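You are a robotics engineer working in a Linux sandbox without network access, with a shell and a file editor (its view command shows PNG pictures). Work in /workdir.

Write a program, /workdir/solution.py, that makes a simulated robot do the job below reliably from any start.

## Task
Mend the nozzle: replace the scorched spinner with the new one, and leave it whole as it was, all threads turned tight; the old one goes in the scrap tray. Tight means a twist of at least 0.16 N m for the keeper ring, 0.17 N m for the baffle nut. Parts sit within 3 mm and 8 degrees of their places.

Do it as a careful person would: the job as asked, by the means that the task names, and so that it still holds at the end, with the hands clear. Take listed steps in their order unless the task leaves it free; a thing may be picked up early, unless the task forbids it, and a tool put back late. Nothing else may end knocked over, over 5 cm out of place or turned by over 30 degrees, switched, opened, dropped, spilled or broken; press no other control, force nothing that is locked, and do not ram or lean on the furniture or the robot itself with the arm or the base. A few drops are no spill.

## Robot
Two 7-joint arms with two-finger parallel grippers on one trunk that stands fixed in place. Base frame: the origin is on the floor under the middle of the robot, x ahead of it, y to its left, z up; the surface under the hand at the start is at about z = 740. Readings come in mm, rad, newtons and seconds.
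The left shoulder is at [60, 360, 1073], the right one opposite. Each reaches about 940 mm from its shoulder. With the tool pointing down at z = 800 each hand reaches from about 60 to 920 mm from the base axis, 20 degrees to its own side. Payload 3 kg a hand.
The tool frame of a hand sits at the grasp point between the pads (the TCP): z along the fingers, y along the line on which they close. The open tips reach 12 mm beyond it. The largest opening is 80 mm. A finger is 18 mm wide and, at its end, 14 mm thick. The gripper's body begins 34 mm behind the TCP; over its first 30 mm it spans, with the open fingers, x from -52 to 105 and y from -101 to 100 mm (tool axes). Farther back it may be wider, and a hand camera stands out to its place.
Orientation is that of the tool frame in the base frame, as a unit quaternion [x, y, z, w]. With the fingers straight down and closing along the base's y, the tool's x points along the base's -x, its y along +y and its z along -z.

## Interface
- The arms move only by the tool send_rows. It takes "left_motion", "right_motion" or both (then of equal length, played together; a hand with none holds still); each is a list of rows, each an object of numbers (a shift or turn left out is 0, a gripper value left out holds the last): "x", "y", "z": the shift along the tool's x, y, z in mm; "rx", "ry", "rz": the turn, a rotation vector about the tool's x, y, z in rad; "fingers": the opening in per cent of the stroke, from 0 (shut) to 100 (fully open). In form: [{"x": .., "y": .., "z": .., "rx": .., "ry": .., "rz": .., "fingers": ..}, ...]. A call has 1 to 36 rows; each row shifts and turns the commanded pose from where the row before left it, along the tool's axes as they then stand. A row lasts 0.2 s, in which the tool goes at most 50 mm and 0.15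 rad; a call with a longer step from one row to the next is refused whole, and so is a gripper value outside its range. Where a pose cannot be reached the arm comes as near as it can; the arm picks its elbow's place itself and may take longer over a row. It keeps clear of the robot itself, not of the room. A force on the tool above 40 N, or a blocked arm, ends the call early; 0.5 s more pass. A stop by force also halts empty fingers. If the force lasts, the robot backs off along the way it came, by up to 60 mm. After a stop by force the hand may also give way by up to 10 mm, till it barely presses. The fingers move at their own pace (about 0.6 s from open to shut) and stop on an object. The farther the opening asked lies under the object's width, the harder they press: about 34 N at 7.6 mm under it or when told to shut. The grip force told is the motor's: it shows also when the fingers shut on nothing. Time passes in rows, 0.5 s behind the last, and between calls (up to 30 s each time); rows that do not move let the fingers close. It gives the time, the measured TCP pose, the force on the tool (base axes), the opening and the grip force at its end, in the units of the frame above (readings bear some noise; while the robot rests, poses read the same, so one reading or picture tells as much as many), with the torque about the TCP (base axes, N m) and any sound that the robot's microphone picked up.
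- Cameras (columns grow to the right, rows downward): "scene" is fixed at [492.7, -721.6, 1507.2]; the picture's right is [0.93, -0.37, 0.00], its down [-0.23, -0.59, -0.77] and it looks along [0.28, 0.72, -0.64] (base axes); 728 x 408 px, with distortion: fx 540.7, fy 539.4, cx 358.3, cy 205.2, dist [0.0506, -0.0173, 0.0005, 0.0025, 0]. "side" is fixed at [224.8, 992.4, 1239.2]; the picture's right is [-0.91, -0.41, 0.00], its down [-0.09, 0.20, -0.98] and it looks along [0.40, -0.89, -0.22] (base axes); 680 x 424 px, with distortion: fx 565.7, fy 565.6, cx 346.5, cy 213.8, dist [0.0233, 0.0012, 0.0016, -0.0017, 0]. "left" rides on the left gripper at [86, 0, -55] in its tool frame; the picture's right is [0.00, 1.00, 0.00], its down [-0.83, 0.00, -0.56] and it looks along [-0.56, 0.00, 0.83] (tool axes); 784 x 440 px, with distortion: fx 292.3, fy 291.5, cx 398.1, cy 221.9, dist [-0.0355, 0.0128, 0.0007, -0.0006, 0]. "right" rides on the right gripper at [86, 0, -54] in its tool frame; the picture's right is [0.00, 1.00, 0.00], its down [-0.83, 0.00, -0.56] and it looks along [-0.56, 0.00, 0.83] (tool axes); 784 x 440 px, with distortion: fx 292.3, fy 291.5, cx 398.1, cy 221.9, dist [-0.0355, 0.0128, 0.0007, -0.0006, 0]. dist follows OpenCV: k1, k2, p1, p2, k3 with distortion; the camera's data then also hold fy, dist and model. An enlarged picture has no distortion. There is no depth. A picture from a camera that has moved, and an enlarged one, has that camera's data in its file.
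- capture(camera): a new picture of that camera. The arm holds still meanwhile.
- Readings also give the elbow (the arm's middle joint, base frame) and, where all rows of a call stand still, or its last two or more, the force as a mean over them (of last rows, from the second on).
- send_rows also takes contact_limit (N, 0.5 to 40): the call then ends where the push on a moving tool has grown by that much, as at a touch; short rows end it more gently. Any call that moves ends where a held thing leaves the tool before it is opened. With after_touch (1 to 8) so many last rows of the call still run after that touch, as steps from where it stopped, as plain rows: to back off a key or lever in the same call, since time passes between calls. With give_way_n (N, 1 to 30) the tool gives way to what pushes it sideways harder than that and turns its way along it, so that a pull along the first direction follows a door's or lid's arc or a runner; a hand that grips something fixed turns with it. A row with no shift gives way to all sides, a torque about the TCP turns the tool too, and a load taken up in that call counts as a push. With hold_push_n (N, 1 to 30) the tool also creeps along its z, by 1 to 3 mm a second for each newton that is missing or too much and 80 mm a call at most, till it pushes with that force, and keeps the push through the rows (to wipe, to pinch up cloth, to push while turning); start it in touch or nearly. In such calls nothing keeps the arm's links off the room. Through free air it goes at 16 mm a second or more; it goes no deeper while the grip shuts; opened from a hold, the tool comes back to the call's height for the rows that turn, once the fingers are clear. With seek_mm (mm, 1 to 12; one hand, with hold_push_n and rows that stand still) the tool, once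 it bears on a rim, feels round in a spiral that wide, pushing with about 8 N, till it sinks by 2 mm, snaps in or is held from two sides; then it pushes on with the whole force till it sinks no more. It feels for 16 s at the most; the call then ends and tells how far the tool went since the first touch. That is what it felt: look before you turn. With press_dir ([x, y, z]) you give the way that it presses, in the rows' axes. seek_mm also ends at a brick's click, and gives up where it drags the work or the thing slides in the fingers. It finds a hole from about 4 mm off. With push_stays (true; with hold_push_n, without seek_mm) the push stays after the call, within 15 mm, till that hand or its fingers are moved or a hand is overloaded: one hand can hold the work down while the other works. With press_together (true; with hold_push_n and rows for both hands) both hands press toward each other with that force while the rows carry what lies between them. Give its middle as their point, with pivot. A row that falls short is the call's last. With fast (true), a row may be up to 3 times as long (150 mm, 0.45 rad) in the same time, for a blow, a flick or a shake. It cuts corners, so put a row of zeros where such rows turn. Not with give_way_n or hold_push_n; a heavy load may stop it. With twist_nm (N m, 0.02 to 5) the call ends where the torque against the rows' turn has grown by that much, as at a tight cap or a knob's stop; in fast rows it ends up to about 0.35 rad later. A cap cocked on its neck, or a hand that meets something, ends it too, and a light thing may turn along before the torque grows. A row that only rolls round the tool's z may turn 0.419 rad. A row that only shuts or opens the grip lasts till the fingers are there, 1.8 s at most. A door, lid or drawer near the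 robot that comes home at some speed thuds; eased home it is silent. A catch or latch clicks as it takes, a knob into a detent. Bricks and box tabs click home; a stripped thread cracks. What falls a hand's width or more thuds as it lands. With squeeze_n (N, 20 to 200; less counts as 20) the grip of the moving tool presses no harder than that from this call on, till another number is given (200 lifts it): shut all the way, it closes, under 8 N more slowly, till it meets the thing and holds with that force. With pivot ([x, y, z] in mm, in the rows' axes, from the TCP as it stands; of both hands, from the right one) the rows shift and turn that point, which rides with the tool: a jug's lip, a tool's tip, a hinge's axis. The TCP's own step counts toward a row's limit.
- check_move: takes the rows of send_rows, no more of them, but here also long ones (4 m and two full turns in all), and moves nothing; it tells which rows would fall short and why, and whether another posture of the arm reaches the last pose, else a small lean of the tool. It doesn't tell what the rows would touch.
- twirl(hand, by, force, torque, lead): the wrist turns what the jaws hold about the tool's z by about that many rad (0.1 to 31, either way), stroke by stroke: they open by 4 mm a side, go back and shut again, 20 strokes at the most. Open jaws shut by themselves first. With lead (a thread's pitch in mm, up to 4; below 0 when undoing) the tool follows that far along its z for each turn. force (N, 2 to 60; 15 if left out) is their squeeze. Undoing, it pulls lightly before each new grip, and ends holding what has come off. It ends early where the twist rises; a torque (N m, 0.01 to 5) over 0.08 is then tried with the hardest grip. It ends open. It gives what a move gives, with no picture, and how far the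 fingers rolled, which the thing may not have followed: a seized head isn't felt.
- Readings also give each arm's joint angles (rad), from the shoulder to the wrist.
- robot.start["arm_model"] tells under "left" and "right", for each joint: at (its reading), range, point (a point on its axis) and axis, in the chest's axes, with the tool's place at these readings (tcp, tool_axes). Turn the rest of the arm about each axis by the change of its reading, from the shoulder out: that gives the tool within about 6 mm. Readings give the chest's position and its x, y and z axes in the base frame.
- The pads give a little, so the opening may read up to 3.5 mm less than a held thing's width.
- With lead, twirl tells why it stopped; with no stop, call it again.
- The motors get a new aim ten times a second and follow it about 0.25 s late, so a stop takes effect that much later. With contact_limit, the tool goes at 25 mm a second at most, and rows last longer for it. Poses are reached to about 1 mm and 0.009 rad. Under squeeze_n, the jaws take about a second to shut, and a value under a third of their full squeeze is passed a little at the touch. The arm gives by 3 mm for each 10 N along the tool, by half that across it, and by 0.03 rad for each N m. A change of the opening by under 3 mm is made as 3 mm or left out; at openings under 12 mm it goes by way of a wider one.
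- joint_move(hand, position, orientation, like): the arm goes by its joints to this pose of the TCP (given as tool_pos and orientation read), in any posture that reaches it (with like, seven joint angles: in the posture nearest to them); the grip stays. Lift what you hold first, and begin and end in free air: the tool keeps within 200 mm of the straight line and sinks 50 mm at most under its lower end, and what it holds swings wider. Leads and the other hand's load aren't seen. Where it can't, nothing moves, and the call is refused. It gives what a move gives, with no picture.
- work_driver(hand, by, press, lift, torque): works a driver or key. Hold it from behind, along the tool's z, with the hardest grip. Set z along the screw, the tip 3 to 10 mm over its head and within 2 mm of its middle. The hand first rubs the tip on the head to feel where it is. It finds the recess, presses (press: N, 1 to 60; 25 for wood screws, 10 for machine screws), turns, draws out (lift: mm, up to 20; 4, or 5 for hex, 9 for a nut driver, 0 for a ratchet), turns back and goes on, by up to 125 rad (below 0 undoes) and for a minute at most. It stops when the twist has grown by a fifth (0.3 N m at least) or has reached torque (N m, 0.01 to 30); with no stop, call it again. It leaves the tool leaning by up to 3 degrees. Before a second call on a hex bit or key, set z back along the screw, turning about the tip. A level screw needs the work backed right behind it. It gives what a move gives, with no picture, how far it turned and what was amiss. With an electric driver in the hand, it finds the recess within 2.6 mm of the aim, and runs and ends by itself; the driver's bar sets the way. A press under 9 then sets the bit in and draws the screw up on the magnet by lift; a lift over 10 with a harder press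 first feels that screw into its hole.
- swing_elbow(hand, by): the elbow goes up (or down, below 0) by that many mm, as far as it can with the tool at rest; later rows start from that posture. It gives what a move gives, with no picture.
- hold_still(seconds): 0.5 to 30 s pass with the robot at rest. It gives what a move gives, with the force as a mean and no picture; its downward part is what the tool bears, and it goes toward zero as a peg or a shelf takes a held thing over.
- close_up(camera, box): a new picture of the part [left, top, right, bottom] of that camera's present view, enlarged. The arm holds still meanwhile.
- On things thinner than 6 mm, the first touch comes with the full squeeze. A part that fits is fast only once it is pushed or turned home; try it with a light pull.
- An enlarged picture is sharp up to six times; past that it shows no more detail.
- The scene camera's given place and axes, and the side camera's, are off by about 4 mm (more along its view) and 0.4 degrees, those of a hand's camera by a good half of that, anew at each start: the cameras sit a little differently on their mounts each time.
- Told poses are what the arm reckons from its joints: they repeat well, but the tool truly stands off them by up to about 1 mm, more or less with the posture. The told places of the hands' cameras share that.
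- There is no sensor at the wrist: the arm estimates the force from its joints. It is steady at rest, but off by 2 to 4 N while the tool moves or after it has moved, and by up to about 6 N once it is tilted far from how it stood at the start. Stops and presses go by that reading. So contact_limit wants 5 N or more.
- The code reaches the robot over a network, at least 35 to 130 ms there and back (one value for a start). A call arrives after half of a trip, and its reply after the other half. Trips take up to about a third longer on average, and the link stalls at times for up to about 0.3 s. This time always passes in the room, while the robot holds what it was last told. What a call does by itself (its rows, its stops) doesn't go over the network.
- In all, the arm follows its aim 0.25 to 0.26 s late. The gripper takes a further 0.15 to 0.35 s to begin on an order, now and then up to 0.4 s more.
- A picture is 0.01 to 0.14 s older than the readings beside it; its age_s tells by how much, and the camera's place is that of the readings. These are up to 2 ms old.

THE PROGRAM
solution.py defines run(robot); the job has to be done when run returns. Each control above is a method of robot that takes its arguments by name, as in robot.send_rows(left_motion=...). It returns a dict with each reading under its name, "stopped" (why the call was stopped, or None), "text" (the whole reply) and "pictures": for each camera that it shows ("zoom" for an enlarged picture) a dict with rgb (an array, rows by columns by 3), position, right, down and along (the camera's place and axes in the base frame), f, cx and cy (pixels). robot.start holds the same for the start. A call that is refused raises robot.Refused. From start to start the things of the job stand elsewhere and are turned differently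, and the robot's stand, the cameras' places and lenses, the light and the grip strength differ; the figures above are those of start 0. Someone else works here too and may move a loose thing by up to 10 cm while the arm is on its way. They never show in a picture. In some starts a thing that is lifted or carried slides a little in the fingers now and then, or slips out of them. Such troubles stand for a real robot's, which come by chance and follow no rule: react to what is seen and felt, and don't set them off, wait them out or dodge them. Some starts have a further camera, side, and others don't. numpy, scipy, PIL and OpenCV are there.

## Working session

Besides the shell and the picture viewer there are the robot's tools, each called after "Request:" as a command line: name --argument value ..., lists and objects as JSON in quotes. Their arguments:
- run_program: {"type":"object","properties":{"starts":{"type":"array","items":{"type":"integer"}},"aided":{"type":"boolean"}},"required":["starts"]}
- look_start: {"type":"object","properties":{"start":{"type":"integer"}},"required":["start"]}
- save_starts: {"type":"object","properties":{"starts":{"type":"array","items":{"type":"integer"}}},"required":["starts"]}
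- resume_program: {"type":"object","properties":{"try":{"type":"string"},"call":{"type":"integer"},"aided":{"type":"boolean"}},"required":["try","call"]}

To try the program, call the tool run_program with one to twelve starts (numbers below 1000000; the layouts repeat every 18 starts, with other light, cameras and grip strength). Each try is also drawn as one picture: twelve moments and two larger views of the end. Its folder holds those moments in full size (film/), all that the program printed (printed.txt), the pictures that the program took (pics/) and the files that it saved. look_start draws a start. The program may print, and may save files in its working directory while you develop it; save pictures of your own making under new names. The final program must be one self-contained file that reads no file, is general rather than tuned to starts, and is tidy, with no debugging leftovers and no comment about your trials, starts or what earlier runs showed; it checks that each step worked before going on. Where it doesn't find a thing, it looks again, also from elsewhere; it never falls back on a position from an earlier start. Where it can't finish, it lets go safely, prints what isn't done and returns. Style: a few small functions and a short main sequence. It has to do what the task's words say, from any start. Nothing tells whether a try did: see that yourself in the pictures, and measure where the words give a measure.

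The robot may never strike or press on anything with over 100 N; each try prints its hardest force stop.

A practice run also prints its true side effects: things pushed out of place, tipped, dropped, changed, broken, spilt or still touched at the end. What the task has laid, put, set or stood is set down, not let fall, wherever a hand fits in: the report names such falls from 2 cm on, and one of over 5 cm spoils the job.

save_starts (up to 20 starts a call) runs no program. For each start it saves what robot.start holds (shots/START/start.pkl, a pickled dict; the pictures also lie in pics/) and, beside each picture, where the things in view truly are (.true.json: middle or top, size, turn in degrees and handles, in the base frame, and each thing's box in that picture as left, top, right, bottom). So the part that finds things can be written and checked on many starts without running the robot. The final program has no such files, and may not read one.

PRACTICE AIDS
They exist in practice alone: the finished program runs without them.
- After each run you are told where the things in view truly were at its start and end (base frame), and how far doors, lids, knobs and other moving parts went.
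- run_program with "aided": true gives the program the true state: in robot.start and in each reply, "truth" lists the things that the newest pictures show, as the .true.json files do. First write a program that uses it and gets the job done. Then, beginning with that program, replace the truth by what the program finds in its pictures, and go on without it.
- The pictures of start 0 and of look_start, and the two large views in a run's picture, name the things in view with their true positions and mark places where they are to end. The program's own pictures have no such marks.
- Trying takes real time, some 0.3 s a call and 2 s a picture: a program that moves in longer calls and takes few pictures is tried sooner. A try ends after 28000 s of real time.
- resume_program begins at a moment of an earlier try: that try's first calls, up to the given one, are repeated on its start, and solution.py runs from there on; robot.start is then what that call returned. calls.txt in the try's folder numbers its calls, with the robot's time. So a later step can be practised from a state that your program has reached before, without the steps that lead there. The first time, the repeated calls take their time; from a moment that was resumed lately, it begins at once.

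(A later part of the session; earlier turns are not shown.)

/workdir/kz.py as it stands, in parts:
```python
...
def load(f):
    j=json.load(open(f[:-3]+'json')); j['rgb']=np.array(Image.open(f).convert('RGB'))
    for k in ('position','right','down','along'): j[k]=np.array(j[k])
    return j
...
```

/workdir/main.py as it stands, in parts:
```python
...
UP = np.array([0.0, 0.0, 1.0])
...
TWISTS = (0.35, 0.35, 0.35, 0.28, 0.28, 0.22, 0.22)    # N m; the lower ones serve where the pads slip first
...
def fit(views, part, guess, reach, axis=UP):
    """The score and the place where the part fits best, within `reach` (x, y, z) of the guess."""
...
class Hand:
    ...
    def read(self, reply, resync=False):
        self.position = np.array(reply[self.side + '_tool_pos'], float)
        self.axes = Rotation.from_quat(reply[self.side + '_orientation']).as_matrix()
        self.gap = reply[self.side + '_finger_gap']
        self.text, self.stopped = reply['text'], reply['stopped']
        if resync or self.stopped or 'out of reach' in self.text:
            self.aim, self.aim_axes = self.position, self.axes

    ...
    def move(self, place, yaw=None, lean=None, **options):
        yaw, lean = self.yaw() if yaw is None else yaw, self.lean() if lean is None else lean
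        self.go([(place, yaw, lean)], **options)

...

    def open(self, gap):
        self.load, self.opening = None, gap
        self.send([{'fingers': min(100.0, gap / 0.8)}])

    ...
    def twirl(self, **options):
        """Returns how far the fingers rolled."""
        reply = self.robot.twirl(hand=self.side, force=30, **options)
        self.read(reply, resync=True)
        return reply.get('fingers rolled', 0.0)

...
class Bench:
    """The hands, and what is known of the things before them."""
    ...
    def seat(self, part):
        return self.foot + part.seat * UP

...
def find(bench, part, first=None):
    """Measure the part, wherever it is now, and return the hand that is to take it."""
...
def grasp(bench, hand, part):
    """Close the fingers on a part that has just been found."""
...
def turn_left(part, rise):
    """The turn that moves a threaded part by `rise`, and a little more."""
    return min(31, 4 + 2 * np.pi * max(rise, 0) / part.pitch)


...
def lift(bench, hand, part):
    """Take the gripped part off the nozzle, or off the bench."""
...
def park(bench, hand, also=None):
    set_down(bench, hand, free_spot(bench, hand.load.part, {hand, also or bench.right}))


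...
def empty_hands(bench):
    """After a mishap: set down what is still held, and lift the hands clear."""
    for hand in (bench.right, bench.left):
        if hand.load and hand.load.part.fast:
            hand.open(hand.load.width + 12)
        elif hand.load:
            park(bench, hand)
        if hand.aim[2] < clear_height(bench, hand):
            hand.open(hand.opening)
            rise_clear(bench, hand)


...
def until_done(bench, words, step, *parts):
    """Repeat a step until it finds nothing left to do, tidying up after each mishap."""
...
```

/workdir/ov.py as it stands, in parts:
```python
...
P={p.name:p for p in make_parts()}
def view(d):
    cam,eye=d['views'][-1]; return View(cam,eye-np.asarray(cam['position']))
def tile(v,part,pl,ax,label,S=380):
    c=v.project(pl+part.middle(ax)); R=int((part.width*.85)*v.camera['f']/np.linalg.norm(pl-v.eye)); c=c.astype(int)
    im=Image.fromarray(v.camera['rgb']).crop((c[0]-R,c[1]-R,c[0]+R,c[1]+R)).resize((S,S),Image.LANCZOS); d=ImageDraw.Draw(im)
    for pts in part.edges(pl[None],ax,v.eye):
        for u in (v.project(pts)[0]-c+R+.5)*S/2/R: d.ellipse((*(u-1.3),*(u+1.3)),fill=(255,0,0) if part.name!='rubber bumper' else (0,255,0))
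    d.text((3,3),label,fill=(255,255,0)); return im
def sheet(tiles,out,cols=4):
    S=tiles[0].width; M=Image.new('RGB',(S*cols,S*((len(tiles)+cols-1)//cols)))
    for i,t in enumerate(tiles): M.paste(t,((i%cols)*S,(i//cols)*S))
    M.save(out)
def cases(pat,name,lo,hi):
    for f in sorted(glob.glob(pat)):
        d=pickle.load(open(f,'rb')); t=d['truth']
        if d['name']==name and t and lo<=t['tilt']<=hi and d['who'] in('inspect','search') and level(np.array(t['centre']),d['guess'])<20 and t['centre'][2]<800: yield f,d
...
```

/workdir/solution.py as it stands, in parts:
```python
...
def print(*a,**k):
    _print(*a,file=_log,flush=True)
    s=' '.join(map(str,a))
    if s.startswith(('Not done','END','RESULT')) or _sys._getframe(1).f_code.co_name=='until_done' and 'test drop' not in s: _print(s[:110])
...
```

```bash
cd /workdir && python - <<'EOF'
s=open('main.py').read()
def rep(a,b):
    global s
    assert s.count(a)==1,(s.count(a),a)
    s=s.replace(a,b)
rep("""        self.gap = reply[self.side + '_finger_gap']
""","""        self.gap, self.joints = reply[self.side + '_finger_gap'], reply[self.side + '_joint angles']
""")
rep("""    def open(self, gap):
""","""    def free_elbow(self):
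        \"\"\"An elbow that has gone past its straight position comes back only by a joint move.\"\"\"
        if self.joints[3] < 0.45:
            pose = {'position': self.position.tolist(), 'like': [*self.joints[:3], 1.0, *self.joints[4:]],
                    'orientation': Rotation.from_matrix(self.axes).as_quat().tolist()}
            with suppress(self.robot.Refused):
                self.read(self.robot.joint_move(hand=self.side, **pose), resync=True)

    def open(self, gap):
""")
rep("""    for hand in (bench.right, bench.left):
        if hand.load and hand.load.part.fast:""","""    for hand in (bench.right, bench.left):
        hand.free_elbow()
        if hand.load and hand.load.part.fast:""")
open('main.py','w').write(s)
EOF
cp main.py solution.py
cat runs/05[12]_*/printed.txt runs/03[5-9]_*/printed.txt 2>/dev/null | sort | uniq -c | sort -rn | head -30
cat > ov2.py <<'EOF'
from ov import *
part=P['rubber bumper']; T=[]
for f,d in cases('runs/053_*/fit*.pkl','rubber bumper',170,180):
    v=view(d); 
    su,pu=fit([v],part,d['guess'],(14,14,0)); sf,pf=fit([v],part,d['guess'],(14,14,0),-UP)
    e=pf[:2]-d['truth']['centre'][:2]
    print(f[9:],d['who'],'up %.2f flipped %.2f'%(su,sf),e.round(1),'dist %.0f'%np.linalg.norm(v.eye-pf))
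    T.append((sf,tile(v,part,pf,-UP,'%s %s %.2f'%(f[9:],d['who'],sf))))
T.sort(key=lambda t:t[0])
sheet([t for _,t in T[:8]+T[-4:]],'ov.png')
EOF
python ov2.py
```

```text
      8 put on the keeper ring: it does not turn tight
      6 put on the keeper ring: it slipped out of the fingers
      3 take off the baffle nut: it slipped out of the fingers
      2 take off the keeper ring: it slipped out of the fingers
      2 take off the baffle disc: it slipped out of the fingers
      2 put on the rubber bumper: it slipped out of the fingers
      1 scrap the scorched spinner: the fingers closed to 0.0 mm, not on the part
      1 scrap the scorched spinner: the arm does not reach there
      1 put on the keeper ring: the fingers closed to 0.0 mm, not on the part
      1 put on the baffle disc: it slipped out of the fingers
      1 keeper ring zero 0.09 undoing twist [0.23, 0.29, 0.32, 0.25, 0.3, 0.31, 0.33, 0.27, 0.33, 0.29, 0.29, 0.33, 0.35, 0.28, 0.29, 0.29, 0.26, 0.25, 0.28, 0.22] best mean of 5: 0.32
      1 keeper mine yaw -20.0 13.0 base 0.16 [0.25, 0.16, 0.12, -0.01, 0.01, 0.02, -0.0, -0.1]
      1 keeper mine yaw -20.0 13.0 base 0.08 [0.13, 0.14, 0.14, 0.01, -0.07, -0.07, -0.09, -0.14]
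      1 keeper mine yaw -20.0 13.0 base 0.02 [0.28, 0.22, 0.34, 0.19, 0.16, 0.08, 0.05, 0.04]
      1 keeper mine yaw -20.0 13.0 base -0.19 [0.21, 0.25, 0.14, 0.31, 0.13, 0.06, 0.04, -0.02]
      1 keeper mine yaw -20.0 13.0 base -0.05 [0.14, 0.18, 0.26, 0.19, 0.22, 0.17, 0.03, -0.04]
      1 keeper mine yaw -19.0 14.0 base -0.12 [0.2, 0.24, 0.28, 0.2, 0.14, 0.06, -0.05, -0.06]
      1 keeper factory yaw -20.0 13.0 base 0.10 [0.17, 0.19, 0.18, 0.12, 0.13, -0.02, -0.04, 0.06]
      1 keeper factory yaw -20.0 13.0 base 0.02 [0.26, 0.16, 0.16, 0.08, 0.19, 0.09, 0.09, -0.09]
      1 keeper factory yaw -20.0 13.0 base -0.15 [0.32, 0.29, 0.19, 0.22, 0.18, 0.03, 0.05, 0.06]
      1 keeper factory yaw -20.0 13.0 base -0.05 [0.29, 0.28, 0.19, 0.1, 0.04, -0.0, 0.02, 0.01]
      1 keeper factory yaw -20.0 12.0 base 0.05 [0.34, 0.17, 0.23, 0.21, 0.16, 0.03, 0.08, -0.01]
      1 keeper factory yaw -20.0 12.0 base -0.14 [0.25, 0.23, 0.19, 0.2, 0.18, 0.11, 0.11, 0.06]
      1 disc: it slipped out of the fingers
      1 baffle nut zero 0.17 undoing twist [0.13, 0.12, 0.2, 0.15, 0.24, 0.15, 0.09, 0.14, 0.16, 0.19, 0.07, 0.15, 0.06, 0.21, 0.15, 0.21, 0.14, 0.14, 0.15, 0.11] best mean of 5: 0.17
      1 baffle mine yaw -38.0 -14.0 base 0.14 [-0.09, 0.05, 0.23, 0.18, -0.0, 0.09, 0.19, 0.03]
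      1 baffle mine yaw -37.0 -14.0 base 0.08 [-0.1, 0.03, 0.26, 0.15, 0.13, 0.12, 0.0, 0.18]
      1 baffle mine yaw -36.0 -14.0 base -0.21 [0.14, 0.21, 0.3, 0.25, 0.28, 0.27, 0.22, 0.17]
      1 baffle mine yaw -36.0 -14.0 base -0.08 [0.0, 0.11, 0.26, 0.21, 0.2, 0.22, 0.12, 0.02]
      1 baffle mine yaw -36.0 -14.0 base -0.04 [0.08, 0.01, 0.13, 0.22, 0.22, 0.11, 0.07, 0.11]
start422/fit065.pkl inspect up 0.51 flipped 0.87 [0.4 0. ] dist 186
start422/fit066.pkl inspect up 0.46 flipped 0.81 [0.8 0. ] dist 279
start422/fit067.pkl search up 0.45 flipped 0.68 [0.1 0. ] dist 408
start422/fit068.pkl search up 0.44 flipped 0.67 [ 0.  -0.2] dist 408
start500/fit080.pkl inspect up 0.30 flipped 0.37 [-0.3  5.3] dist 190
start500/fit081.pkl inspect up 0.33 flipped 0.37 [0.5 5.3] dist 282
start500/fit082.pkl search up 0.45 flipped 0.88 [ 1.9 -0.8] dist 491
start500/fit084.pkl search up 0.44 flipped 0.89 [ 1.9 -0.8] dist 491
start503/fit069.pkl inspect up 0.48 flipped 0.88 [0.1 0.2] dist 183
start503/fit070.pkl inspect up 0.53 flipped 0.84 [0.5 0.2] dist 279
start503/fit071.pkl search up 0.50 flipped 0.77 [-0.5 -1. ] dist 422
start503/fit073.pkl search up 0.51 flipped 0.77 [-0.5 -1. ] dist 422
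start505/fit083.pkl inspect up 0.51 flipped 0.92 [0.6 0.2] dist 183
start505/fit084.pkl inspect up 0.50 flipped 0.87 [0.4 0.1] dist 275
start505/fit085.pkl search up 0.48 flipped 0.72 [ 0.9 -0.8] dist 405
start505/fit086.pkl search up 0.43 flipped 0.67 [ 1. -1.] dist 405
start505/fit087.pkl search up 0.47 flipped 0.71 [ 0.9 -0.8] dist 405
start506/fit062.pkl inspect up 0.48 flipped 0.91 [ 0.9 -1.4] dist 198
start506/fit063.pkl inspect up 0.50 flipped 0.85 [ 0.7 -1.3] dist 285
start506/fit064.pkl search up 0.46 flipped 0.85 [ 0.9 -1. ] dist 462
start506/fit066.pkl search up 0.42 flipped 0.85 [ 0.9 -1.1] dist 462
start507/fit068.pkl search up 0.43 flipped 0.82 [0.  2.7] dist 460
start507/fit070.pkl search up 0.43 flipped 0.81 [-0.1  2.4] dist 460
start508/fit073.pkl inspect up 0.50 flipped 0.84 [1.4 0.1] dist 194
start508/fit074.pkl inspect up 0.48 flipped 0.84 [ 1.8 -0.1] dist 287
start508/fit075.pkl search up 0.43 flipped 0.75 [ 1.4 -1.4] dist 426
start508/fit077.pkl search up 0.43 flipped 0.74 [ 1.4 -1.4] dist 426
start509/fit066.pkl inspect up 0.52 flipped 0.87 [ 0.3 -0.1] dist 189
start509/fit067.pkl inspect up 0.49 flipped 0.85 [ 1.  -0.3] dist 281
start509/fit068.pkl search up 0.47 flipped 0.74 [ 0.4 -1.4] dist 410
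start509/fit070.pkl search up 0.46 flipped 0.74 [ 0.4 -1.2] dist 410
start510/fit075.pkl inspect up 0.50 flipped 0.82 [ 1.3 -0.5] dist 189
start510/fit076.pkl inspect up 0.49 flipped 0.81 [ 1.5 -0.1] dist 283
start510/fit077.pkl search up 0.47 flipped 0.75 [1.6 0.4] dist 420
start510/fit079.pkl search up 0.46 flipped 0.74 [1.6 0.2] dist 420
```

```bash
cd /workdir && grep -l "undoing twist\|mine yaw" runs/*/printed.txt; for f in $(grep -l "undoing twist\|mine yaw" runs/*/printed.txt); do echo $f; cat $f | cut -c1-250; done; ls h*.py; cat runs/052_start414/printed.txt; grep -c . runs/052_start414/calls.txt; grep -n twirl runs/052_start414/calls.txt
```

```text
runs/036_start206/printed.txt
runs/037_start201/printed.txt
runs/037_start203/printed.txt
runs/037_start205/printed.txt
runs/037_start206/printed.txt
runs/037_start207/printed.txt
runs/037_start211/printed.txt
runs/036_start206/printed.txt
baffle nut zero 0.17 undoing twist [0.13, 0.12, 0.2, 0.15, 0.24, 0.15, 0.09, 0.14, 0.16, 0.19, 0.07, 0.15, 0.06, 0.21, 0.15, 0.21, 0.14, 0.14, 0.15, 0.11] best mean of 5: 0.17
keeper ring zero 0.09 undoing twist [0.23, 0.29, 0.32, 0.25, 0.3, 0.31, 0.33, 0.27, 0.33, 0.29, 0.29, 0.33, 0.35, 0.28, 0.29, 0.29, 0.26, 0.25, 0.28, 0.22] best mean of 5: 0.32
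runs/037_start201/printed.txt
baffle factory yaw -20.0 16.0 base -0.17 [-0.06, 0.1, 0.03, -0.05, -0.07, -0.04, -0.03, 0.03]
baffle mine yaw -32.0 -13.0 base -0.22 [0.18, 0.07, 0.15, 0.34, 0.23, 0.15, 0.04, 0.07]
keeper factory yaw -20.0 13.0 base -0.15 [0.32, 0.29, 0.19, 0.22, 0.18, 0.03, 0.05, 0.06]
keeper mine yaw -20.0 13.0 base -0.19 [0.21, 0.25, 0.14, 0.31, 0.13, 0.06, 0.04, -0.02]
runs/037_start203/printed.txt
baffle factory yaw -20.0 16.0 base 0.22 [-0.09, -0.08, -0.07, -0.16, -0.11, -0.19, -0.06, -0.12]
baffle mine yaw -38.0 -14.0 base 0.14 [-0.09, 0.05, 0.23, 0.18, -0.0, 0.09, 0.19, 0.03]
keeper factory yaw -20.0 13.0 base 0.10 [0.17, 0.19, 0.18, 0.12, 0.13, -0.02, -0.04, 0.06]
keeper mine yaw -20.0 13.0 base 0.16 [0.25, 0.16, 0.12, -0.01, 0.01, 0.02, -0.0, -0.1]
runs/037_start205/printed.txt
baffle factory yaw -20.0 16.0 base 0.01 [0.19, 0.03, 0.08, -0.03, -0.03, -0.11, 0.07, -0.01]
baffle mine yaw -37.0 -14.0 base 0.08 [-0.1, 0.03, 0.26, 0.15, 0.13, 0.12, 0.0, 0.18]
keeper factory yaw -20.0 13.0 base 0.02 [0.26, 0.16, 0.16, 0.08, 0.19, 0.09, 0.09, -0.09]
keeper mine yaw -20.0 13.0 base 0.02 [0.28, 0.22, 0.34, 0.19, 0.16, 0.08, 0.05, 0.04]
runs/037_start206/printed.txt
baffle factory yaw -20.0 16.0 base -0.08 [0.02, -0.11, -0.08, -0.04, -0.04, -0.01, -0.03, -0.03]
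baffle mine yaw -36.0 -14.0 base -0.21 [0.14, 0.21, 0.3, 0.25, 0.28, 0.27, 0.22, 0.17]
disc: it slipped out of the fingers
keeper factory yaw -20.0 12.0 base -0.14 [0.25, 0.23, 0.19, 0.2, 0.18, 0.11, 0.11, 0.06]
keeper mine yaw -19.0 14.0 base -0.12 [0.2, 0.24, 0.28, 0.2, 0.14, 0.06, -0.05, -0.06]
runs/037_start207/printed.txt
baffle factory yaw -20.0 16.0 base 0.07 [0.09, 0.08, -0.05, 0.0, -0.02, 0.05, -0.03, 0.01]
baffle mine yaw -36.0 -14.0 base -0.04 [0.08, 0.01, 0.13, 0.22, 0.22, 0.11, 0.07, 0.11]
keeper factory yaw -20.0 12.0 base 0.05 [0.34, 0.17, 0.23, 0.21, 0.16, 0.03, 0.08, -0.01]
keeper mine yaw -20.0 13.0 base 0.08 [0.13, 0.14, 0.14, 0.01, -0.07, -0.07, -0.09, -0.14]
runs/037_start211/printed.txt
baffle factory yaw -20.0 16.0 base -0.01 [0.0, -0.1, -0.11, -0.12, -0.14, -0.15, -0.01, 0.01]
baffle mine yaw -36.0 -14.0 base -0.08 [0.0, 0.11, 0.26, 0.21, 0.2, 0.22, 0.12, 0.02]
keeper factory yaw -20.0 13.0 base -0.05 [0.29, 0.28, 0.19, 0.1, 0.04, -0.0, 0.02, 0.01]
keeper mine yaw -20.0 13.0 base -0.05 [0.14, 0.18, 0.26, 0.19, 0.22, 0.17, 0.03, -0.04]
h1.py
h10.py
h11.py
h12.py
h13.py
h2.py
h3.py
h4.py
h5.py
h6.py
h7.py
h8.py
h9.py
take off the baffle nut: it slipped out of the fingers
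321
75:75 167.7 s twirl
78:78 244.8 s twirl
81:81 278.1 s twirl
128:128 407.0 s twirl
131:131 456.2 s twirl
219:219 668.8 s twirl
221:221 695.3 s twirl
223:223 710.0 s twirl
277:277 844.4 s twirl
279:279 908.0 s twirl
281:281 936.6 s twirl
283:283 952.5 s twirl
285:285 983.1 s twirl
```

View /workdir/runs/052_start414/film.png

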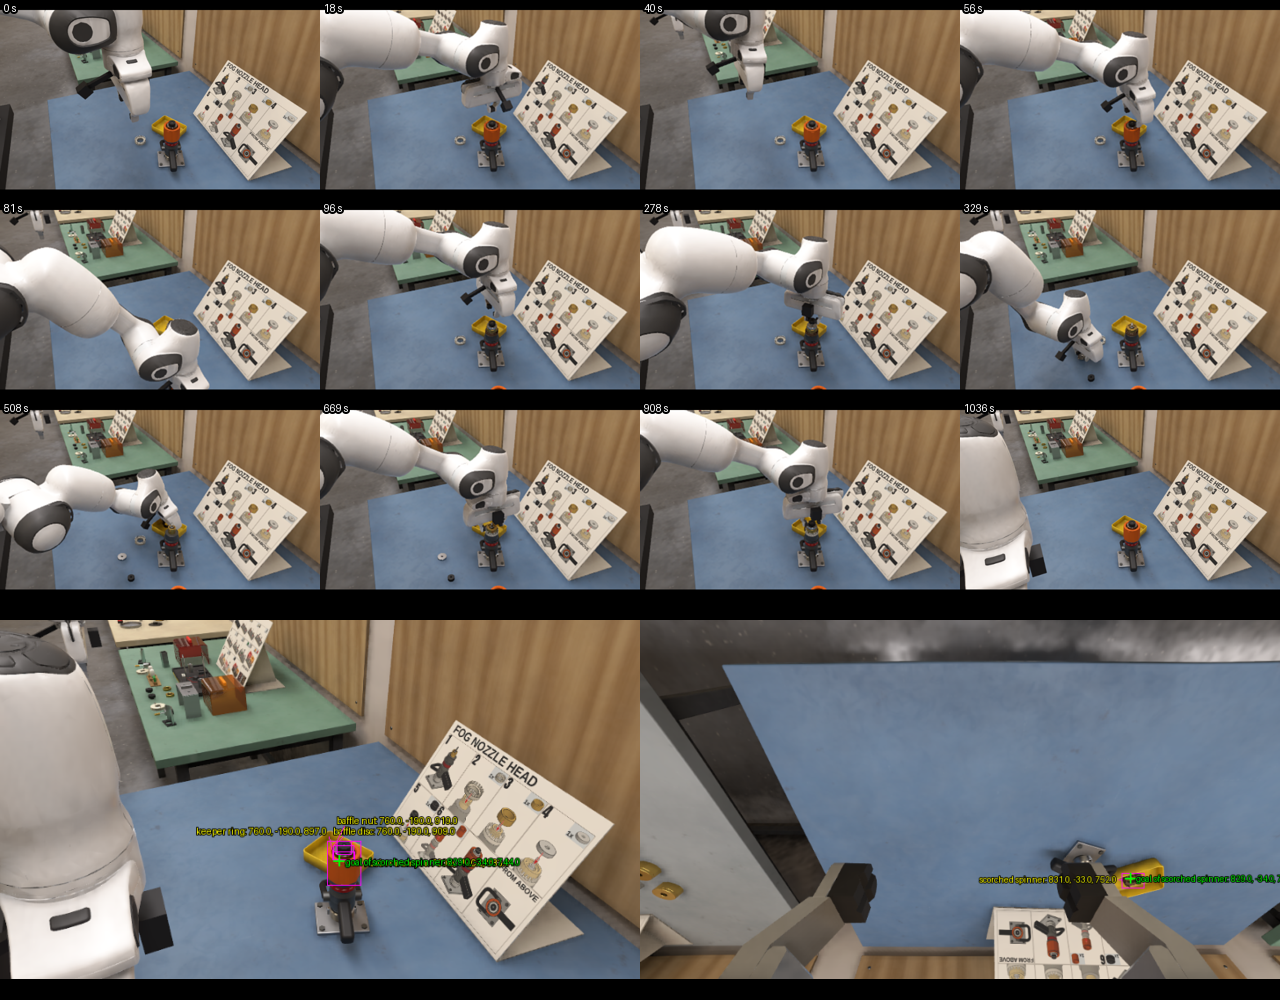

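```bash
cd /workdir && sed -n 268,300p runs/052_start414/calls.txt | tr '\n' ';'; echo; cat h9.py; cat h10.py | head -60; diff <(sed -n '/^def run/,$p' runs/037_start201/solution.py | head -80) /dev/null | head -120
```

```text
268 771.9 s send_rows;269 773.0 s send_rows;270 774.3 s send_rows;271 774.4 s capture;272 774.5 s close_up;273 775.6 s send_rows;274 776.4 s send_rows;275 779.7 s send_rows;276 780.9 s send_rows;277 844.4 s twirl;278 845.2 s send_rows;279 908.0 s twirl;280 908.8 s send_rows;281 936.6 s twirl;282 937.4 s send_rows;283 952.5 s twirl;284 953.3 s send_rows;285 983.1 s twirl;286 983.9 s send_rows;287 985.2 s send_rows;288 987.2 s send_rows;289 987.2 s capture;290 987.3 s close_up;291 987.9 s check_move;292 988.3 s check_move;293 989.9 s send_rows;294 994.9 s send_rows;295 995.0 s capture;296 995.1 s close_up;297 995.6 s check_move;298 996.8 s send_rows;299 1000.1 s send_rows;300 1001.3 s send_rows;


def run(robot):
    bench = Bench(robot)
    assert until_done(bench, 'nozzle', find_nozzle)
    bench.before = list(survey(bench)); bench.leaflet = leaflet_balls(bench)
    def yaw_of(part):
        T = robot.capture(camera='right').get('truth'); T = T.get('things') if isinstance(T, dict) else T
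        return next((t['yaw'] for t in T or [] if t['name'] == part.name), None)
    def sweep(n):
        return np.array([-robot.send_rows(right_motion=[{'rz': -0.012}, {}, {}])['right_wrist_torque'][2] for i in range(n)])
    def measure(part, label):
        hand = find(bench, part); y0 = yaw_of(part); grasp(bench, hand, part); hand.load = None
        held = sweep(48)
        hand.open(part.width + 14); base = sweep(12)
        hand.read(robot.hold_still(seconds=0.5), resync=True); hand.move(hand.aim + 30 * UP); hand.move(hand.aim, 0.0)
        print(part.name[:6], label, 'yaw', y0, yaw_of(part), 'base %.2f' % base[2:].mean(), (held.reshape(-1, 6).mean(1) - base[2:].mean()).round(2).tolist())
    until_done(bench, 'bumper', take_off, bench.bumper)
    for part in (bench.nut, bench.keeper):
        measure(part, 'factory'); part.fast = False
        until_done(bench, 'tighten', put_on, part)
        measure(part, 'mine')
        if part is bench.nut:
            until_done(bench, 'nut', take_off, bench.nut); until_done(bench, 'disc', take_off, bench.disc)


def run(robot):
    bench = Bench(robot)
    assert until_done(bench, 'nozzle', find_nozzle)
    bench.before = list(survey(bench)); bench.leaflet = leaflet_balls(bench)
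    def yaw_of(part):
        T = robot.capture(camera='right').get('truth'); T = T.get('things') if isinstance(T, dict) else T
        return next((t['yaw'] for t in T or [] if t['name'] == part.name), None)
    def sweep(n):
        return np.array([-robot.send_rows(right_motion=[{'rz': -0.012}, {}, {}])['right_wrist_torque'][2] for i in range(n)])
    def measure(part, label):
        hand = find(bench, part); y0 = yaw_of(part); grasp(bench, hand, part); hand.load = None
        held = sweep(72)
        hand.open(part.width + 14); base = sweep(12)
        hand.read(robot.hold_still(seconds=0.5), resync=True); hand.move(hand.aim + 30 * UP); hand.move(hand.aim, 0.0)
        print(part.name[:6], label, 'yaw', y0, yaw_of(part), 'base %.2f' % base[2:].mean(), (held.reshape(-1, 6).mean(1) - base[2:].mean()).round(2).tolist())
    until_done(bench, 'bumper', take_off, bench.bumper)
    measure(bench.nut, 'as left')
1,37d0
< def run(robot):
<     bench = Bench(robot)
<     head = [bench.bumper, bench.nut, bench.disc, bench.keeper]
<     steps = [('find the nozzle', find_nozzle),
<              ('find the new spinner', take_stock, bench.new),
<              *((f'take off the {part.name}', take_off, part) for part in head),
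<              ('scrap the scorched spinner', scrap, bench.old),
<              *((f'put on the {part.name}', put_on, part) for part in [bench.new, *reversed(head)])]
<     while steps and until_done(bench, *steps[0]):
<         steps.pop(0)
<     until_done(bench, 'withdraw the hands', withdraw)
<     for words, *_ in steps:
<         print('Not done:', words)
< 
< 
< def run(robot):
<     bench = Bench(robot)
<     assert until_done(bench, 'nozzle', find_nozzle)
<     bench.before = list(survey(bench)); bench.leaflet = leaflet_balls(bench)
<     def yaw_of(part):
<         T = robot.capture(camera='right').get('truth'); T = T.get('things') if isinstance(T, dict) else T
<         return next((t['yaw'] for t in T or [] if t['name'] == part.name), None)
<     def sweep(n):
<         return np.array([-robot.send_rows(right_motion=[{'rz': -0.012}, {}, {}])['right_wrist_torque'][2] for i in range(n)])
<     def measure(part, label):
<         hand = find(bench, part); y0 = yaw_of(part); grasp(bench, hand, part); hand.load = None
<         held = sweep(48)
<         hand.open(part.width + 14); base = sweep(12)
<         hand.read(robot.hold_still(seconds=0.5), resync=True); hand.move(hand.aim + 30 * UP); hand.move(hand.aim, 0.0)
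<         print(part.name[:6], label, 'yaw', y0, yaw_of(part), 'base %.2f' % base[2:].mean(), (held.reshape(-1, 6).mean(1) - base[2:].mean()).round(2).tolist())
<     until_done(bench, 'bumper', take_off, bench.bumper)
<     for part in (bench.nut, bench.keeper):
<         measure(part, 'factory'); part.fast = False
<         until_done(bench, 'tighten', put_on, part)
<         measure(part, 'mine')
<         if part is bench.nut:
<             until_done(bench, 'nut', take_off, bench.nut); until_done(bench, 'disc', take_off, bench.disc)
```

```bash
cd /workdir && cat > h14.py <<'EOF'


def run(robot):
    bench = Bench(robot); hand = bench.right; part = bench.nut
    bench.foot = np.array([760., -190, 740])
    def truth():
        T = robot.capture(camera='right').get('truth'); T = T.get('things') if isinstance(T, dict) else T
        return next(((t['centre'], t['yaw'], t['tilt']) for t in T or [] if t['name'] == part.name), None)
    print('RESULT', hand.position, hand.gap, truth())
    bench.foot[:2] = hand.position[:2]; part.at = hand.position - part.grip * UP
    home = bench.seat(part) + part.grip * UP
    rise, firm, idle = part.at[2] - bench.seat(part)[2], 0, 0
    while firm < 2 and idle < 7:
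        rolled = hand.twirl(by=turn_left(part, rise), lead=part.pitch, torque=TWISTS[idle])
        t = ' / '.join(l for l in hand.text.split('\n') if not l.startswith(('left_','right_','chest','time','right joints','left joints')))
        _print('%.2f'%rise, TWISTS[idle], t[:260], truth())
        if 'torque asked for' in hand.text: firm += 1
        elif rise <= 0 or rolled < 1: idle += 1
        rise -= rolled * part.pitch / (2 * np.pi)
        hand.move(home + max(rise, 0) * UP, lean=0.0, step=5, contact_limit=10)
EOF
cat main.py h14.py debug.py > solution.py
```

```text
(no output)
```

Request:
resume_program --try "052_start414" --call 276 --aided true

```text
start 414: the program ran to its end; ended at 1033 s after 16 calls; force stops 0; side effects: none; picture: runs/056_start414/film.png
truly, at the start (base frame, mm): spinner middle [686.0, -49.0, 748.0], turned -42.0 degrees; baffle disc middle [760.0, -190.0, 909.0], turned -20.0 degrees; keeper ring middle [760.0, -190.0, 897.0], turned -20.0 degrees; baffle nut middle [760.0, -190.0, 919.0], turned -20.0 degrees; rubber bumper middle [760.0, -190.0, 883.0], turned -20.0 degrees; scrap top [828.0, -35.0, 744.0], turned 116.0 degrees
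truly, at the end (base frame, mm): spinner middle [760.0, -191.0, 888.0], turned -36.0 degrees; baffle disc middle [760.0, -190.0, 909.0], turned -20.0 degrees; keeper ring middle [760.0, -190.0, 897.0], turned -21.0 degrees; baffle nut middle [760.0, -190.0, 919.0], turned -178.0 degrees; rubber bumper middle [699.0, -369.0, 767.0], turned -12.0 degrees; scorched spinner middle [831.0, -33.0, 752.0], turned -12.0 degrees; scrap top [829.0, -34.0, 744.0], turned 116.0 degrees; scrap tray middle [829.0, -34.0, 755.0], turned 116.0 degrees; leaflet middle [1074.0, -185.0, 873.0], turned -94.0 degrees
RESULT [ 760.4 -190.6  933.9] 24.0 ([760.0, -190.0, 925.0], -154.0, 0)
5.90 0.35 fingers rolled: 17.453 / strokes: 7 ([760.0, -190.0, 922.0], -76.0, 0)
3.12 0.35 fingers rolled: 15.708 / strokes: 6 ([760.0, -190.0, 920.0], 104.0, 0)
0.62 0.35 fingers rolled: 4.555 / strokes: 5 / stopped: the twist at the wrist rose to the torque asked for ([760.0, -190.0, 919.0], -175.0, 0)
-0.10 0.35 fingers rolled: 3.997 / strokes: 7 ([760.0, -190.0, 919.0], -177.0, 0)
-0.74 0.35 fingers rolled: 2.182 / strokes: 4 / stopped: the twist at the wrist rose to the torque asked for ([760.0, -190.0, 919.0], -178.0, 0)
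END sim 1033 s, real 117 s, cpu 1
```

```bash
cd /workdir && cat > h15.py <<'EOF'


def flip(bench, part):
    hand = find(bench, part)
    if part.axis[2] == -1: return True
    if part.axis[2] == 1:
        if getattr(part, 'flips', 0) >= 2: return True
        part.flips = getattr(part, 'flips', 0) + 1
        part.axis = -UP
    grasp(bench, hand, part); lift(bench, hand, part); park(bench, hand)

def run(robot):
    bench = Bench(robot)
    head = [bench.bumper, bench.nut, bench.disc, bench.keeper]
    assert until_done(bench, 'nozzle', find_nozzle) and until_done(bench, 'stock', take_stock, bench.new)
    for part in head: assert until_done(bench, 'off', take_off, part)
    until_done(bench, 'scrap', scrap, bench.old)
    for part in (bench.new, bench.keeper, bench.disc, bench.nut, bench.bumper):
        if part is bench.keeper or part is [bench.new, bench.nut, bench.bumper][int(abs(bench.right.camera_shift[0]) * 100) % 3]:
            until_done(bench, 'flip', flip, part)
            robot.capture(camera='right'); t = _spy.truth.get({'new spinner':'spinner'}.get(part.name, part.name))
            print('RESULT flipped', part.name, 'belief', part.axis[2], 'tilt', t and t['tilt'])
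            part.at, part.axis = None, UP
        if not until_done(bench, 'put on ' + part.name, put_on, part):
            print('Not done', part.name); break
    until_done(bench, 'withdraw', withdraw)
EOF
cat main.py h15.py debug.py > solution.py
```

```text
(no output)
```

Request:
run_program --starts '[504,509,511,512,513,514,515,516,517,518,519,520]' --aided true

```text
start 504: the program ran to its end; ended at 1475 s after 541 calls; force stops 0; side effects: none; picture: runs/057_start504/film.png
truly, at the start (base frame, mm): spinner middle [686.0, -49.0, 748.0], turned -42.0 degrees; baffle disc middle [760.0, -190.0, 909.0], turned -20.0 degrees; keeper ring middle [760.0, -190.0, 897.0], turned -20.0 degrees; baffle nut middle [760.0, -190.0, 919.0], turned -20.0 degrees; rubber bumper middle [760.0, -190.0, 883.0], turned -20.0 degrees; scrap top [828.0, -35.0, 744.0], turned 116.0 degrees
truly, at the end (base frame, mm): spinner middle [760.0, -190.0, 888.0], turned -43.0 degrees; baffle disc middle [761.0, -190.0, 909.0], turned -19.0 degrees; keeper ring middle [760.0, -190.0, 897.0], turned -91.0 degrees; baffle nut middle [760.0, -190.0, 919.0], turned 139.0 degrees; rubber bumper middle [760.0, -190.0, 883.0], turned -4.0 degrees; scorched spinner middle [826.0, -34.0, 752.0], turned -11.0 degrees; scrap top [829.0, -35.0, 744.0], turned 116.0 degrees
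RESULT flipped keeper ring belief -1.0 tilt 180
RESULT flipped rubber bumper belief -1.0 tilt 180
END sim 1475 s, real 755 s, cpu 42

start 509: the program ran to its end; ended at 1491 s after 565 calls; force stops 0; side effects: none; picture: runs/057_start509/film.png
truly, at the start (base frame, mm): spinner middle [743.0, -38.0, 748.0], turned -11.0 degrees; baffle disc middle [710.0, -140.0, 909.0], turned -20.0 degrees; keeper ring middle [710.0, -140.0, 897.0], turned -20.0 degrees; baffle nut middle [710.0, -140.0, 919.0], turned -20.0 degrees; rubber bumper middle [710.0, -140.0, 883.0], turned -20.0 degrees; scrap top [575.0, 9.0, 744.0], turned 135.0 degrees; scrap tray middle [575.0, 9.0, 755.0], turned 135.0 degrees
truly, at the end (base frame, mm): spinner middle [709.0, -140.0, 888.0], turned -75.0 degrees; baffle disc middle [709.0, -140.0, 909.0], turned -20.0 degrees; keeper ring middle [710.0, -140.0, 897.0], turned 145.0 degrees; baffle nut middle [710.0, -140.0, 919.0], turned 141.0 degrees; rubber bumper middle [710.0, -140.0, 883.0], turned -34.0 degrees; scorched spinner middle [578.0, 10.0, 752.0], turned 57.0 degrees; scrap top [575.0, 9.0, 744.0], turned 135.0 degrees
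RESULT flipped new spinner belief -1.0 tilt 180
RESULT flipped keeper ring belief -1.0 tilt None
put on keeper ring: the fingers closed to 0.0 mm, not on the part
END sim 1491 s, real 812 s, cpu 60

start 511: the program ran to its end; ended at 1528 s after 571 calls; force stops 0; side effects: none; picture: runs/057_start511/film.png
truly, at the start (base frame, mm): spinner middle [694.0, -162.0, 748.0], turned 35.0 degrees; baffle disc middle [760.0, -90.0, 909.0], turned -20.0 degrees; keeper ring middle [760.0, -90.0, 897.0], turned -20.0 degrees; baffle nut middle [760.0, -90.0, 919.0], turned -20.0 degrees; rubber bumper middle [760.0, -90.0, 883.0], turned -20.0 degrees; scrap top [596.0, 117.0, 744.0], turned 18.0 degrees; scrap tray middle [596.0, 117.0, 755.0], turned 18.0 degrees
truly, at the end (base frame, mm): spinner middle [760.0, -89.0, 888.0], turned 27.0 degrees; baffle disc middle [760.0, -89.0, 909.0], turned -20.0 degrees; keeper ring middle [760.0, -90.0, 897.0], turned -18.0 degrees; baffle nut middle [760.0, -90.0, 919.0], turned 142.0 degrees; rubber bumper middle [760.0, -90.0, 883.0], turned -16.0 degrees; scorched spinner middle [600.0, 121.0, 752.0], turned 57.0 degrees; scrap top [596.0, 117.0, 744.0], turned 18.0 degrees
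RESULT flipped keeper ring belief -1.0 tilt 180
RESULT flipped rubber bumper belief -1.0 tilt 180
END sim 1528 s, real 854 s, cpu 66

start 512: the program ran to its end; ended at 1520 s after 559 calls; force stops 0; side effects: none; picture: runs/057_start512/film.png
truly, at the start (base frame, mm): spinner middle [473.0, 128.0, 748.0], turned 109.0 degrees; baffle disc middle [660.0, 10.0, 909.0], turned -20.0 degrees; keeper ring middle [660.0, 10.0, 897.0], turned -20.0 degrees; baffle nut middle [660.0, 10.0, 919.0], turned -20.0 degrees; rubber bumper middle [660.0, 10.0, 883.0], turned -20.0 degrees; scrap top [717.0, 167.0, 744.0], turned -170.0 degrees
truly, at the end (base frame, mm): spinner middle [660.0, 10.0, 888.0], turned 57.0 degrees; baffle disc middle [660.0, 11.0, 909.0], turned 16.0 degrees; keeper ring middle [660.0, 10.0, 897.0], turned 106.0 degrees; baffle nut middle [660.0, 10.0, 919.0], turned 142.0 degrees; rubber bumper middle [660.0, 10.0, 883.0], turned -11.0 degrees; scorched spinner middle [724.0, 162.0, 752.0], turned -46.0 degrees; scrap top [717.0, 167.0, 744.0], turned -170.0 degrees
RESULT flipped keeper ring belief -1.0 tilt 180
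RESULT flipped rubber bumper belief -1.0 tilt 180
END sim 1520 s, real 867 s, cpu 57

start 513: the program ran to its end; ended at 1605 s after 722 calls; force stops 0; side effects: none; picture: runs/057_start513/film.png
truly, at the start (base frame, mm): spinner middle [567.0, -103.0, 748.0], turned 20.0 degrees; baffle disc middle [660.0, -190.0, 909.0], turned -20.0 degrees; keeper ring middle [660.0, -190.0, 897.0], turned -20.0 degrees; baffle nut middle [660.0, -190.0, 919.0], turned -20.0 degrees; rubber bumper middle [660.0, -190.0, 883.0], turned -20.0 degrees; scrap top [814.0, 49.0, 744.0], turned -63.0 degrees
truly, at the end (base frame, mm): spinner middle [660.0, -190.0, 888.0], turned 11.0 degrees; baffle disc middle [661.0, -190.0, 909.0], turned -20.0 degrees; keeper ring middle [660.0, -190.0, 897.0], turned 138.0 degrees; baffle nut middle [660.0, -190.0, 919.0], turned 144.0 degrees; rubber bumper middle [660.0, -190.0, 883.0], turned -47.0 degrees; scorched spinner middle [818.0, 47.0, 752.0], turned 50.0 degrees; scrap top [814.0, 48.0, 744.0], turned -63.0 degrees
RESULT flipped keeper ring belief -1.0 tilt 180
RESULT flipped rubber bumper belief -1.0 tilt 180
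put on rubber bumper: neither hand can get at it
END sim 1605 s, real 922 s, cpu 81

start 514: the program ran to its end; ended at 1630 s after 564 calls; force stops 0; side effects: none; picture: runs/057_start514/film.png
truly, at the start (base frame, mm): spinner middle [548.0, -133.0, 748.0], turned -115.0 degrees; baffle disc middle [660.0, -140.0, 909.0], turned -20.0 degrees; keeper ring middle [660.0, -140.0, 897.0], turned -20.0 degrees; baffle nut middle [660.0, -140.0, 919.0], turned -20.0 degrees; rubber bumper middle [660.0, -140.0, 883.0], turned -20.0 degrees; scrap top [707.0, 92.0, 744.0], turned -107.0 degrees
truly, at the end (base frame, mm): spinner middle [660.0, -140.0, 888.0], turned -124.0 degrees; baffle disc middle [660.0, -140.0, 909.0], turned -21.0 degrees; keeper ring middle [660.0, -140.0, 897.0], turned -92.0 degrees; baffle nut middle [660.0, -140.0, 919.0], turned 66.0 degrees; rubber bumper middle [660.0, -140.0, 883.0], turned -19.0 degrees; scorched spinner middle [708.0, 95.0, 752.0], turned 178.0 degrees; scrap top [707.0, 92.0, 744.0], turned -107.0 degrees
RESULT flipped keeper ring belief -1.0 tilt 180
RESULT flipped baffle nut belief -1.0 tilt 180
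END sim 1630 s, real 899 s, cpu 82

start 515: the program ran to its end; ended at 2351 s after 961 calls; force stops 0; side effects: none; picture: runs/057_start515/film.png
truly, at the start (base frame, mm): spinner middle [774.0, -219.0, 748.0], turned -48.0 degrees; baffle disc middle [760.0, -90.0, 909.0], turned -20.0 degrees; baffle nut middle [760.0, -90.0, 919.0], turned -20.0 degrees; rubber bumper middle [760.0, -90.0, 883.0], turned -20.0 degrees; scrap top [752.0, 150.0, 744.0], turned -57.0 degrees
truly, at the end (base frame, mm): spinner middle [760.0, -90.0, 888.0], turned 68.0 degrees; baffle disc middle [760.0, -90.0, 909.0], turned -20.0 degrees; keeper ring middle [760.0, -90.0, 897.0], turned 74.0 degrees; baffle nut middle [760.0, -90.0, 919.0], turned 140.0 degrees; rubber bumper middle [636.0, -235.0, 767.0], turned -10.0 degrees; scorched spinner middle [758.0, 150.0, 752.0], turned 57.0 degrees; scrap top [752.0, 150.0, 744.0], turned -57.0 degrees
flip: the arm does not reach there
flip: the arm does not reach there
flip: the arm does not reach there
flip: the arm does not reach there
flip: the arm does not reach there
flip: the arm does not reach there
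flip: the arm does not reach there
flip: the arm does not reach there
flip: the arm does not reach there
RESULT flipped new spinner belief 0.0 tilt 90
put on new spinner: the arm does not reach there
RESULT flipped keeper ring belief -1.0 tilt 180
put on rubber bumper: the arm does not reach there
put on rubber bumper: the arm does not reach there
put on rubber bumper: the arm does not reach there
put on rubber bumper: the arm does not reach there
put on rubber bumper: the arm does not reach there
put on rubber bumper: the arm does not reach there
put on rubber bumper: the arm does not reach there
put on rubber bumper: the arm does not reach there
put on rubber bumper: the arm does not reach there
Not done rubber bumper
END sim 2351 s, real 1228 s, cpu 105

start 516: the program ran to its end; ended at 1561 s after 531 calls; force stops 0; side effects: none; picture: runs/057_start516/film.png
truly, at the start (base frame, mm): spinner middle [517.0, 83.0, 748.0], turned 5.0 degrees; baffle disc middle [660.0, -40.0, 909.0], turned -20.0 degrees; keeper ring middle [660.0, -40.0, 897.0], turned -20.0 degrees; baffle nut middle [660.0, -40.0, 919.0], turned -20.0 degrees; rubber bumper middle [660.0, -40.0, 883.0], turned -20.0 degrees; scrap top [728.0, 221.0, 744.0], turned -76.0 degrees; scrap tray middle [728.0, 221.0, 755.0], turned -76.0 degrees
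truly, at the end (base frame, mm): spinner middle [660.0, -39.0, 888.0], turned 161.0 degrees; baffle disc middle [660.0, -40.0, 909.0], turned -20.0 degrees; keeper ring middle [660.0, -40.0, 897.0], turned 177.0 degrees; baffle nut middle [660.0, -40.0, 919.0], turned 143.0 degrees; rubber bumper middle [660.0, -40.0, 883.0], turned -14.0 degrees; scorched spinner middle [735.0, 221.0, 752.0], turned 58.0 degrees; scrap top [728.0, 221.0, 744.0], turned -76.0 degrees
RESULT flipped new spinner belief -1.0 tilt 180
RESULT flipped keeper ring belief -1.0 tilt 180
END sim 1561 s, real 890 s, cpu 65

start 517: the program ran to its end; ended at 1633 s after 566 calls; force stops 0; side effects: none; picture: runs/057_start517/film.png
truly, at the start (base frame, mm): spinner middle [571.0, 132.0, 748.0], turned 45.0 degrees; baffle disc middle [660.0, -90.0, 909.0], turned -20.0 degrees; keeper ring middle [660.0, -90.0, 897.0], turned -20.0 degrees; baffle nut middle [660.0, -90.0, 919.0], turned -20.0 degrees; rubber bumper middle [660.0, -90.0, 883.0], turned -20.0 degrees; scrap top [718.0, 156.0, 744.0], turned -110.0 degrees; scrap tray middle [718.0, 156.0, 755.0], turned -110.0 degrees
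truly, at the end (base frame, mm): spinner middle [660.0, -90.0, 888.0], turned 1.0 degrees; baffle disc middle [660.0, -90.0, 909.0], turned -13.0 degrees; keeper ring middle [660.0, -90.0, 897.0], turned 55.0 degrees; baffle nut middle [660.0, -90.0, 919.0], turned 154.0 degrees; rubber bumper middle [660.0, -90.0, 883.0], turned -1.0 degrees; scorched spinner middle [728.0, 155.0, 752.0], turned 24.0 degrees; scrap top [718.0, 156.0, 744.0], turned -110.0 degrees
off: it slipped out of the fingers
RESULT flipped keeper ring belief -1.0 tilt 180
RESULT flipped baffle nut belief -1.0 tilt 180
END sim 1633 s, real 865 s, cpu 73

start 518: the program ran to its end; ended at 1549 s after 620 calls; force stops 0; side effects: none; picture: runs/057_start518/film.png
truly, at the start (base frame, mm): spinner middle [626.0, 7.0, 748.0], turned -69.0 degrees; baffle disc middle [710.0, -90.0, 909.0], turned -20.0 degrees; keeper ring middle [710.0, -90.0, 897.0], turned -20.0 degrees; baffle nut middle [710.0, -90.0, 919.0], turned -20.0 degrees; rubber bumper middle [710.0, -90.0, 883.0], turned -20.0 degrees; scrap top [762.0, 192.0, 744.0], turned -58.0 degrees
truly, at the end (base frame, mm): spinner middle [710.0, -90.0, 888.0], turned -72.0 degrees; baffle disc middle [709.0, -90.0, 909.0], turned 102.0 degrees; keeper ring middle [710.0, -90.0, 897.0], turned -160.0 degrees; baffle nut middle [710.0, -90.0, 919.0], turned 142.0 degrees; rubber bumper middle [710.0, -90.0, 883.0], turned 14.0 degrees; scorched spinner middle [769.0, 190.0, 752.0], turned 50.0 degrees; scrap top [762.0, 192.0, 744.0], turned -58.0 degrees
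off: it slipped out of the fingers
RESULT flipped keeper ring belief -1.0 tilt 180
put on keeper ring: it slipped out of the fingers
flip: it slipped out of the fingers
RESULT flipped rubber bumper belief -1.0 tilt 180
END sim 1549 s, real 846 s, cpu 65

start 519: the program ran to its end; ended at 2747 s after 685 calls; force stops 0; side effects: none; picture: runs/057_start519/film.png
truly, at the start (base frame, mm): spinner middle [451.0, -130.0, 748.0], turned 122.0 degrees; baffle disc middle [660.0, -190.0, 909.0], turned -20.0 degrees; keeper ring middle [660.0, -190.0, 897.0], turned -20.0 degrees; baffle nut middle [660.0, -190.0, 919.0], turned -20.0 degrees; rubber bumper middle [660.0, -190.0, 883.0], turned -20.0 degrees; scrap top [739.0, 68.0, 744.0], turned -70.0 degrees; leaflet middle [857.0, -301.0, 873.0], turned -97.0 degrees
truly, at the end (base frame, mm): spinner middle [661.0, -190.0, 888.0], turned 88.0 degrees; baffle disc middle [661.0, -190.0, 909.0], turned 78.0 degrees; keeper ring middle [660.0, -190.0, 897.0], turned -59.0 degrees; baffle nut middle [659.0, -190.0, 919.0], turned -31.0 degrees; rubber bumper middle [488.0, 2.0, 767.0], turned 151.0 degrees; scorched spinner middle [742.0, 70.0, 752.0], turned 31.0 degrees; scrap top [740.0, 68.0, 744.0], turned -70.0 degrees
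off: it slipped out of the fingers
RESULT flipped keeper ring belief -1.0 tilt 180
flip: it slipped out of the fingers
RESULT flipped baffle nut belief -1.0 tilt 180
put on baffle nut: it does not turn tight
put on baffle nut: it does not turn tight
put on baffle nut: it does not turn tight
put on baffle nut: it does not turn tight
put on baffle nut: it does not turn tight
put on baffle nut: it does not turn tight
put on baffle nut: it does not turn tight
put on baffle nut: it does not turn tight
put on baffle nut: it does not turn tight
Not done baffle nut
END sim 2747 s, real 1303 s, cpu 83

start 520: the program ran to its end; ended at 1585 s after 574 calls; force stops 0; side effects: none; picture: runs/057_start520/film.png
truly, at the start (base frame, mm): spinner middle [629.0, -176.0, 748.0], turned -114.0 degrees; baffle disc middle [710.0, -90.0, 909.0], turned -20.0 degrees; keeper ring middle [710.0, -90.0, 897.0], turned -20.0 degrees; baffle nut middle [710.0, -90.0, 919.0], turned -20.0 degrees; rubber bumper middle [710.0, -90.0, 883.0], turned -20.0 degrees; scrap top [719.0, 81.0, 744.0], turned 103.0 degrees
truly, at the end (base frame, mm): spinner middle [710.0, -90.0, 888.0], turned -114.0 degrees; baffle disc middle [710.0, -90.0, 909.0], turned -20.0 degrees; keeper ring middle [710.0, -90.0, 897.0], turned 108.0 degrees; baffle nut middle [710.0, -90.0, 919.0], turned 143.0 degrees; rubber bumper middle [710.0, -90.0, 883.0], turned -19.0 degrees; scorched spinner middle [723.0, 81.0, 752.0], turned 23.0 degrees; scrap top [719.0, 81.0, 744.0], turned 103.0 degrees
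RESULT flipped keeper ring belief -1.0 tilt 180
RESULT flipped rubber bumper belief -1.0 tilt 180
END sim 1585 s, real 857 s, cpu 72
```

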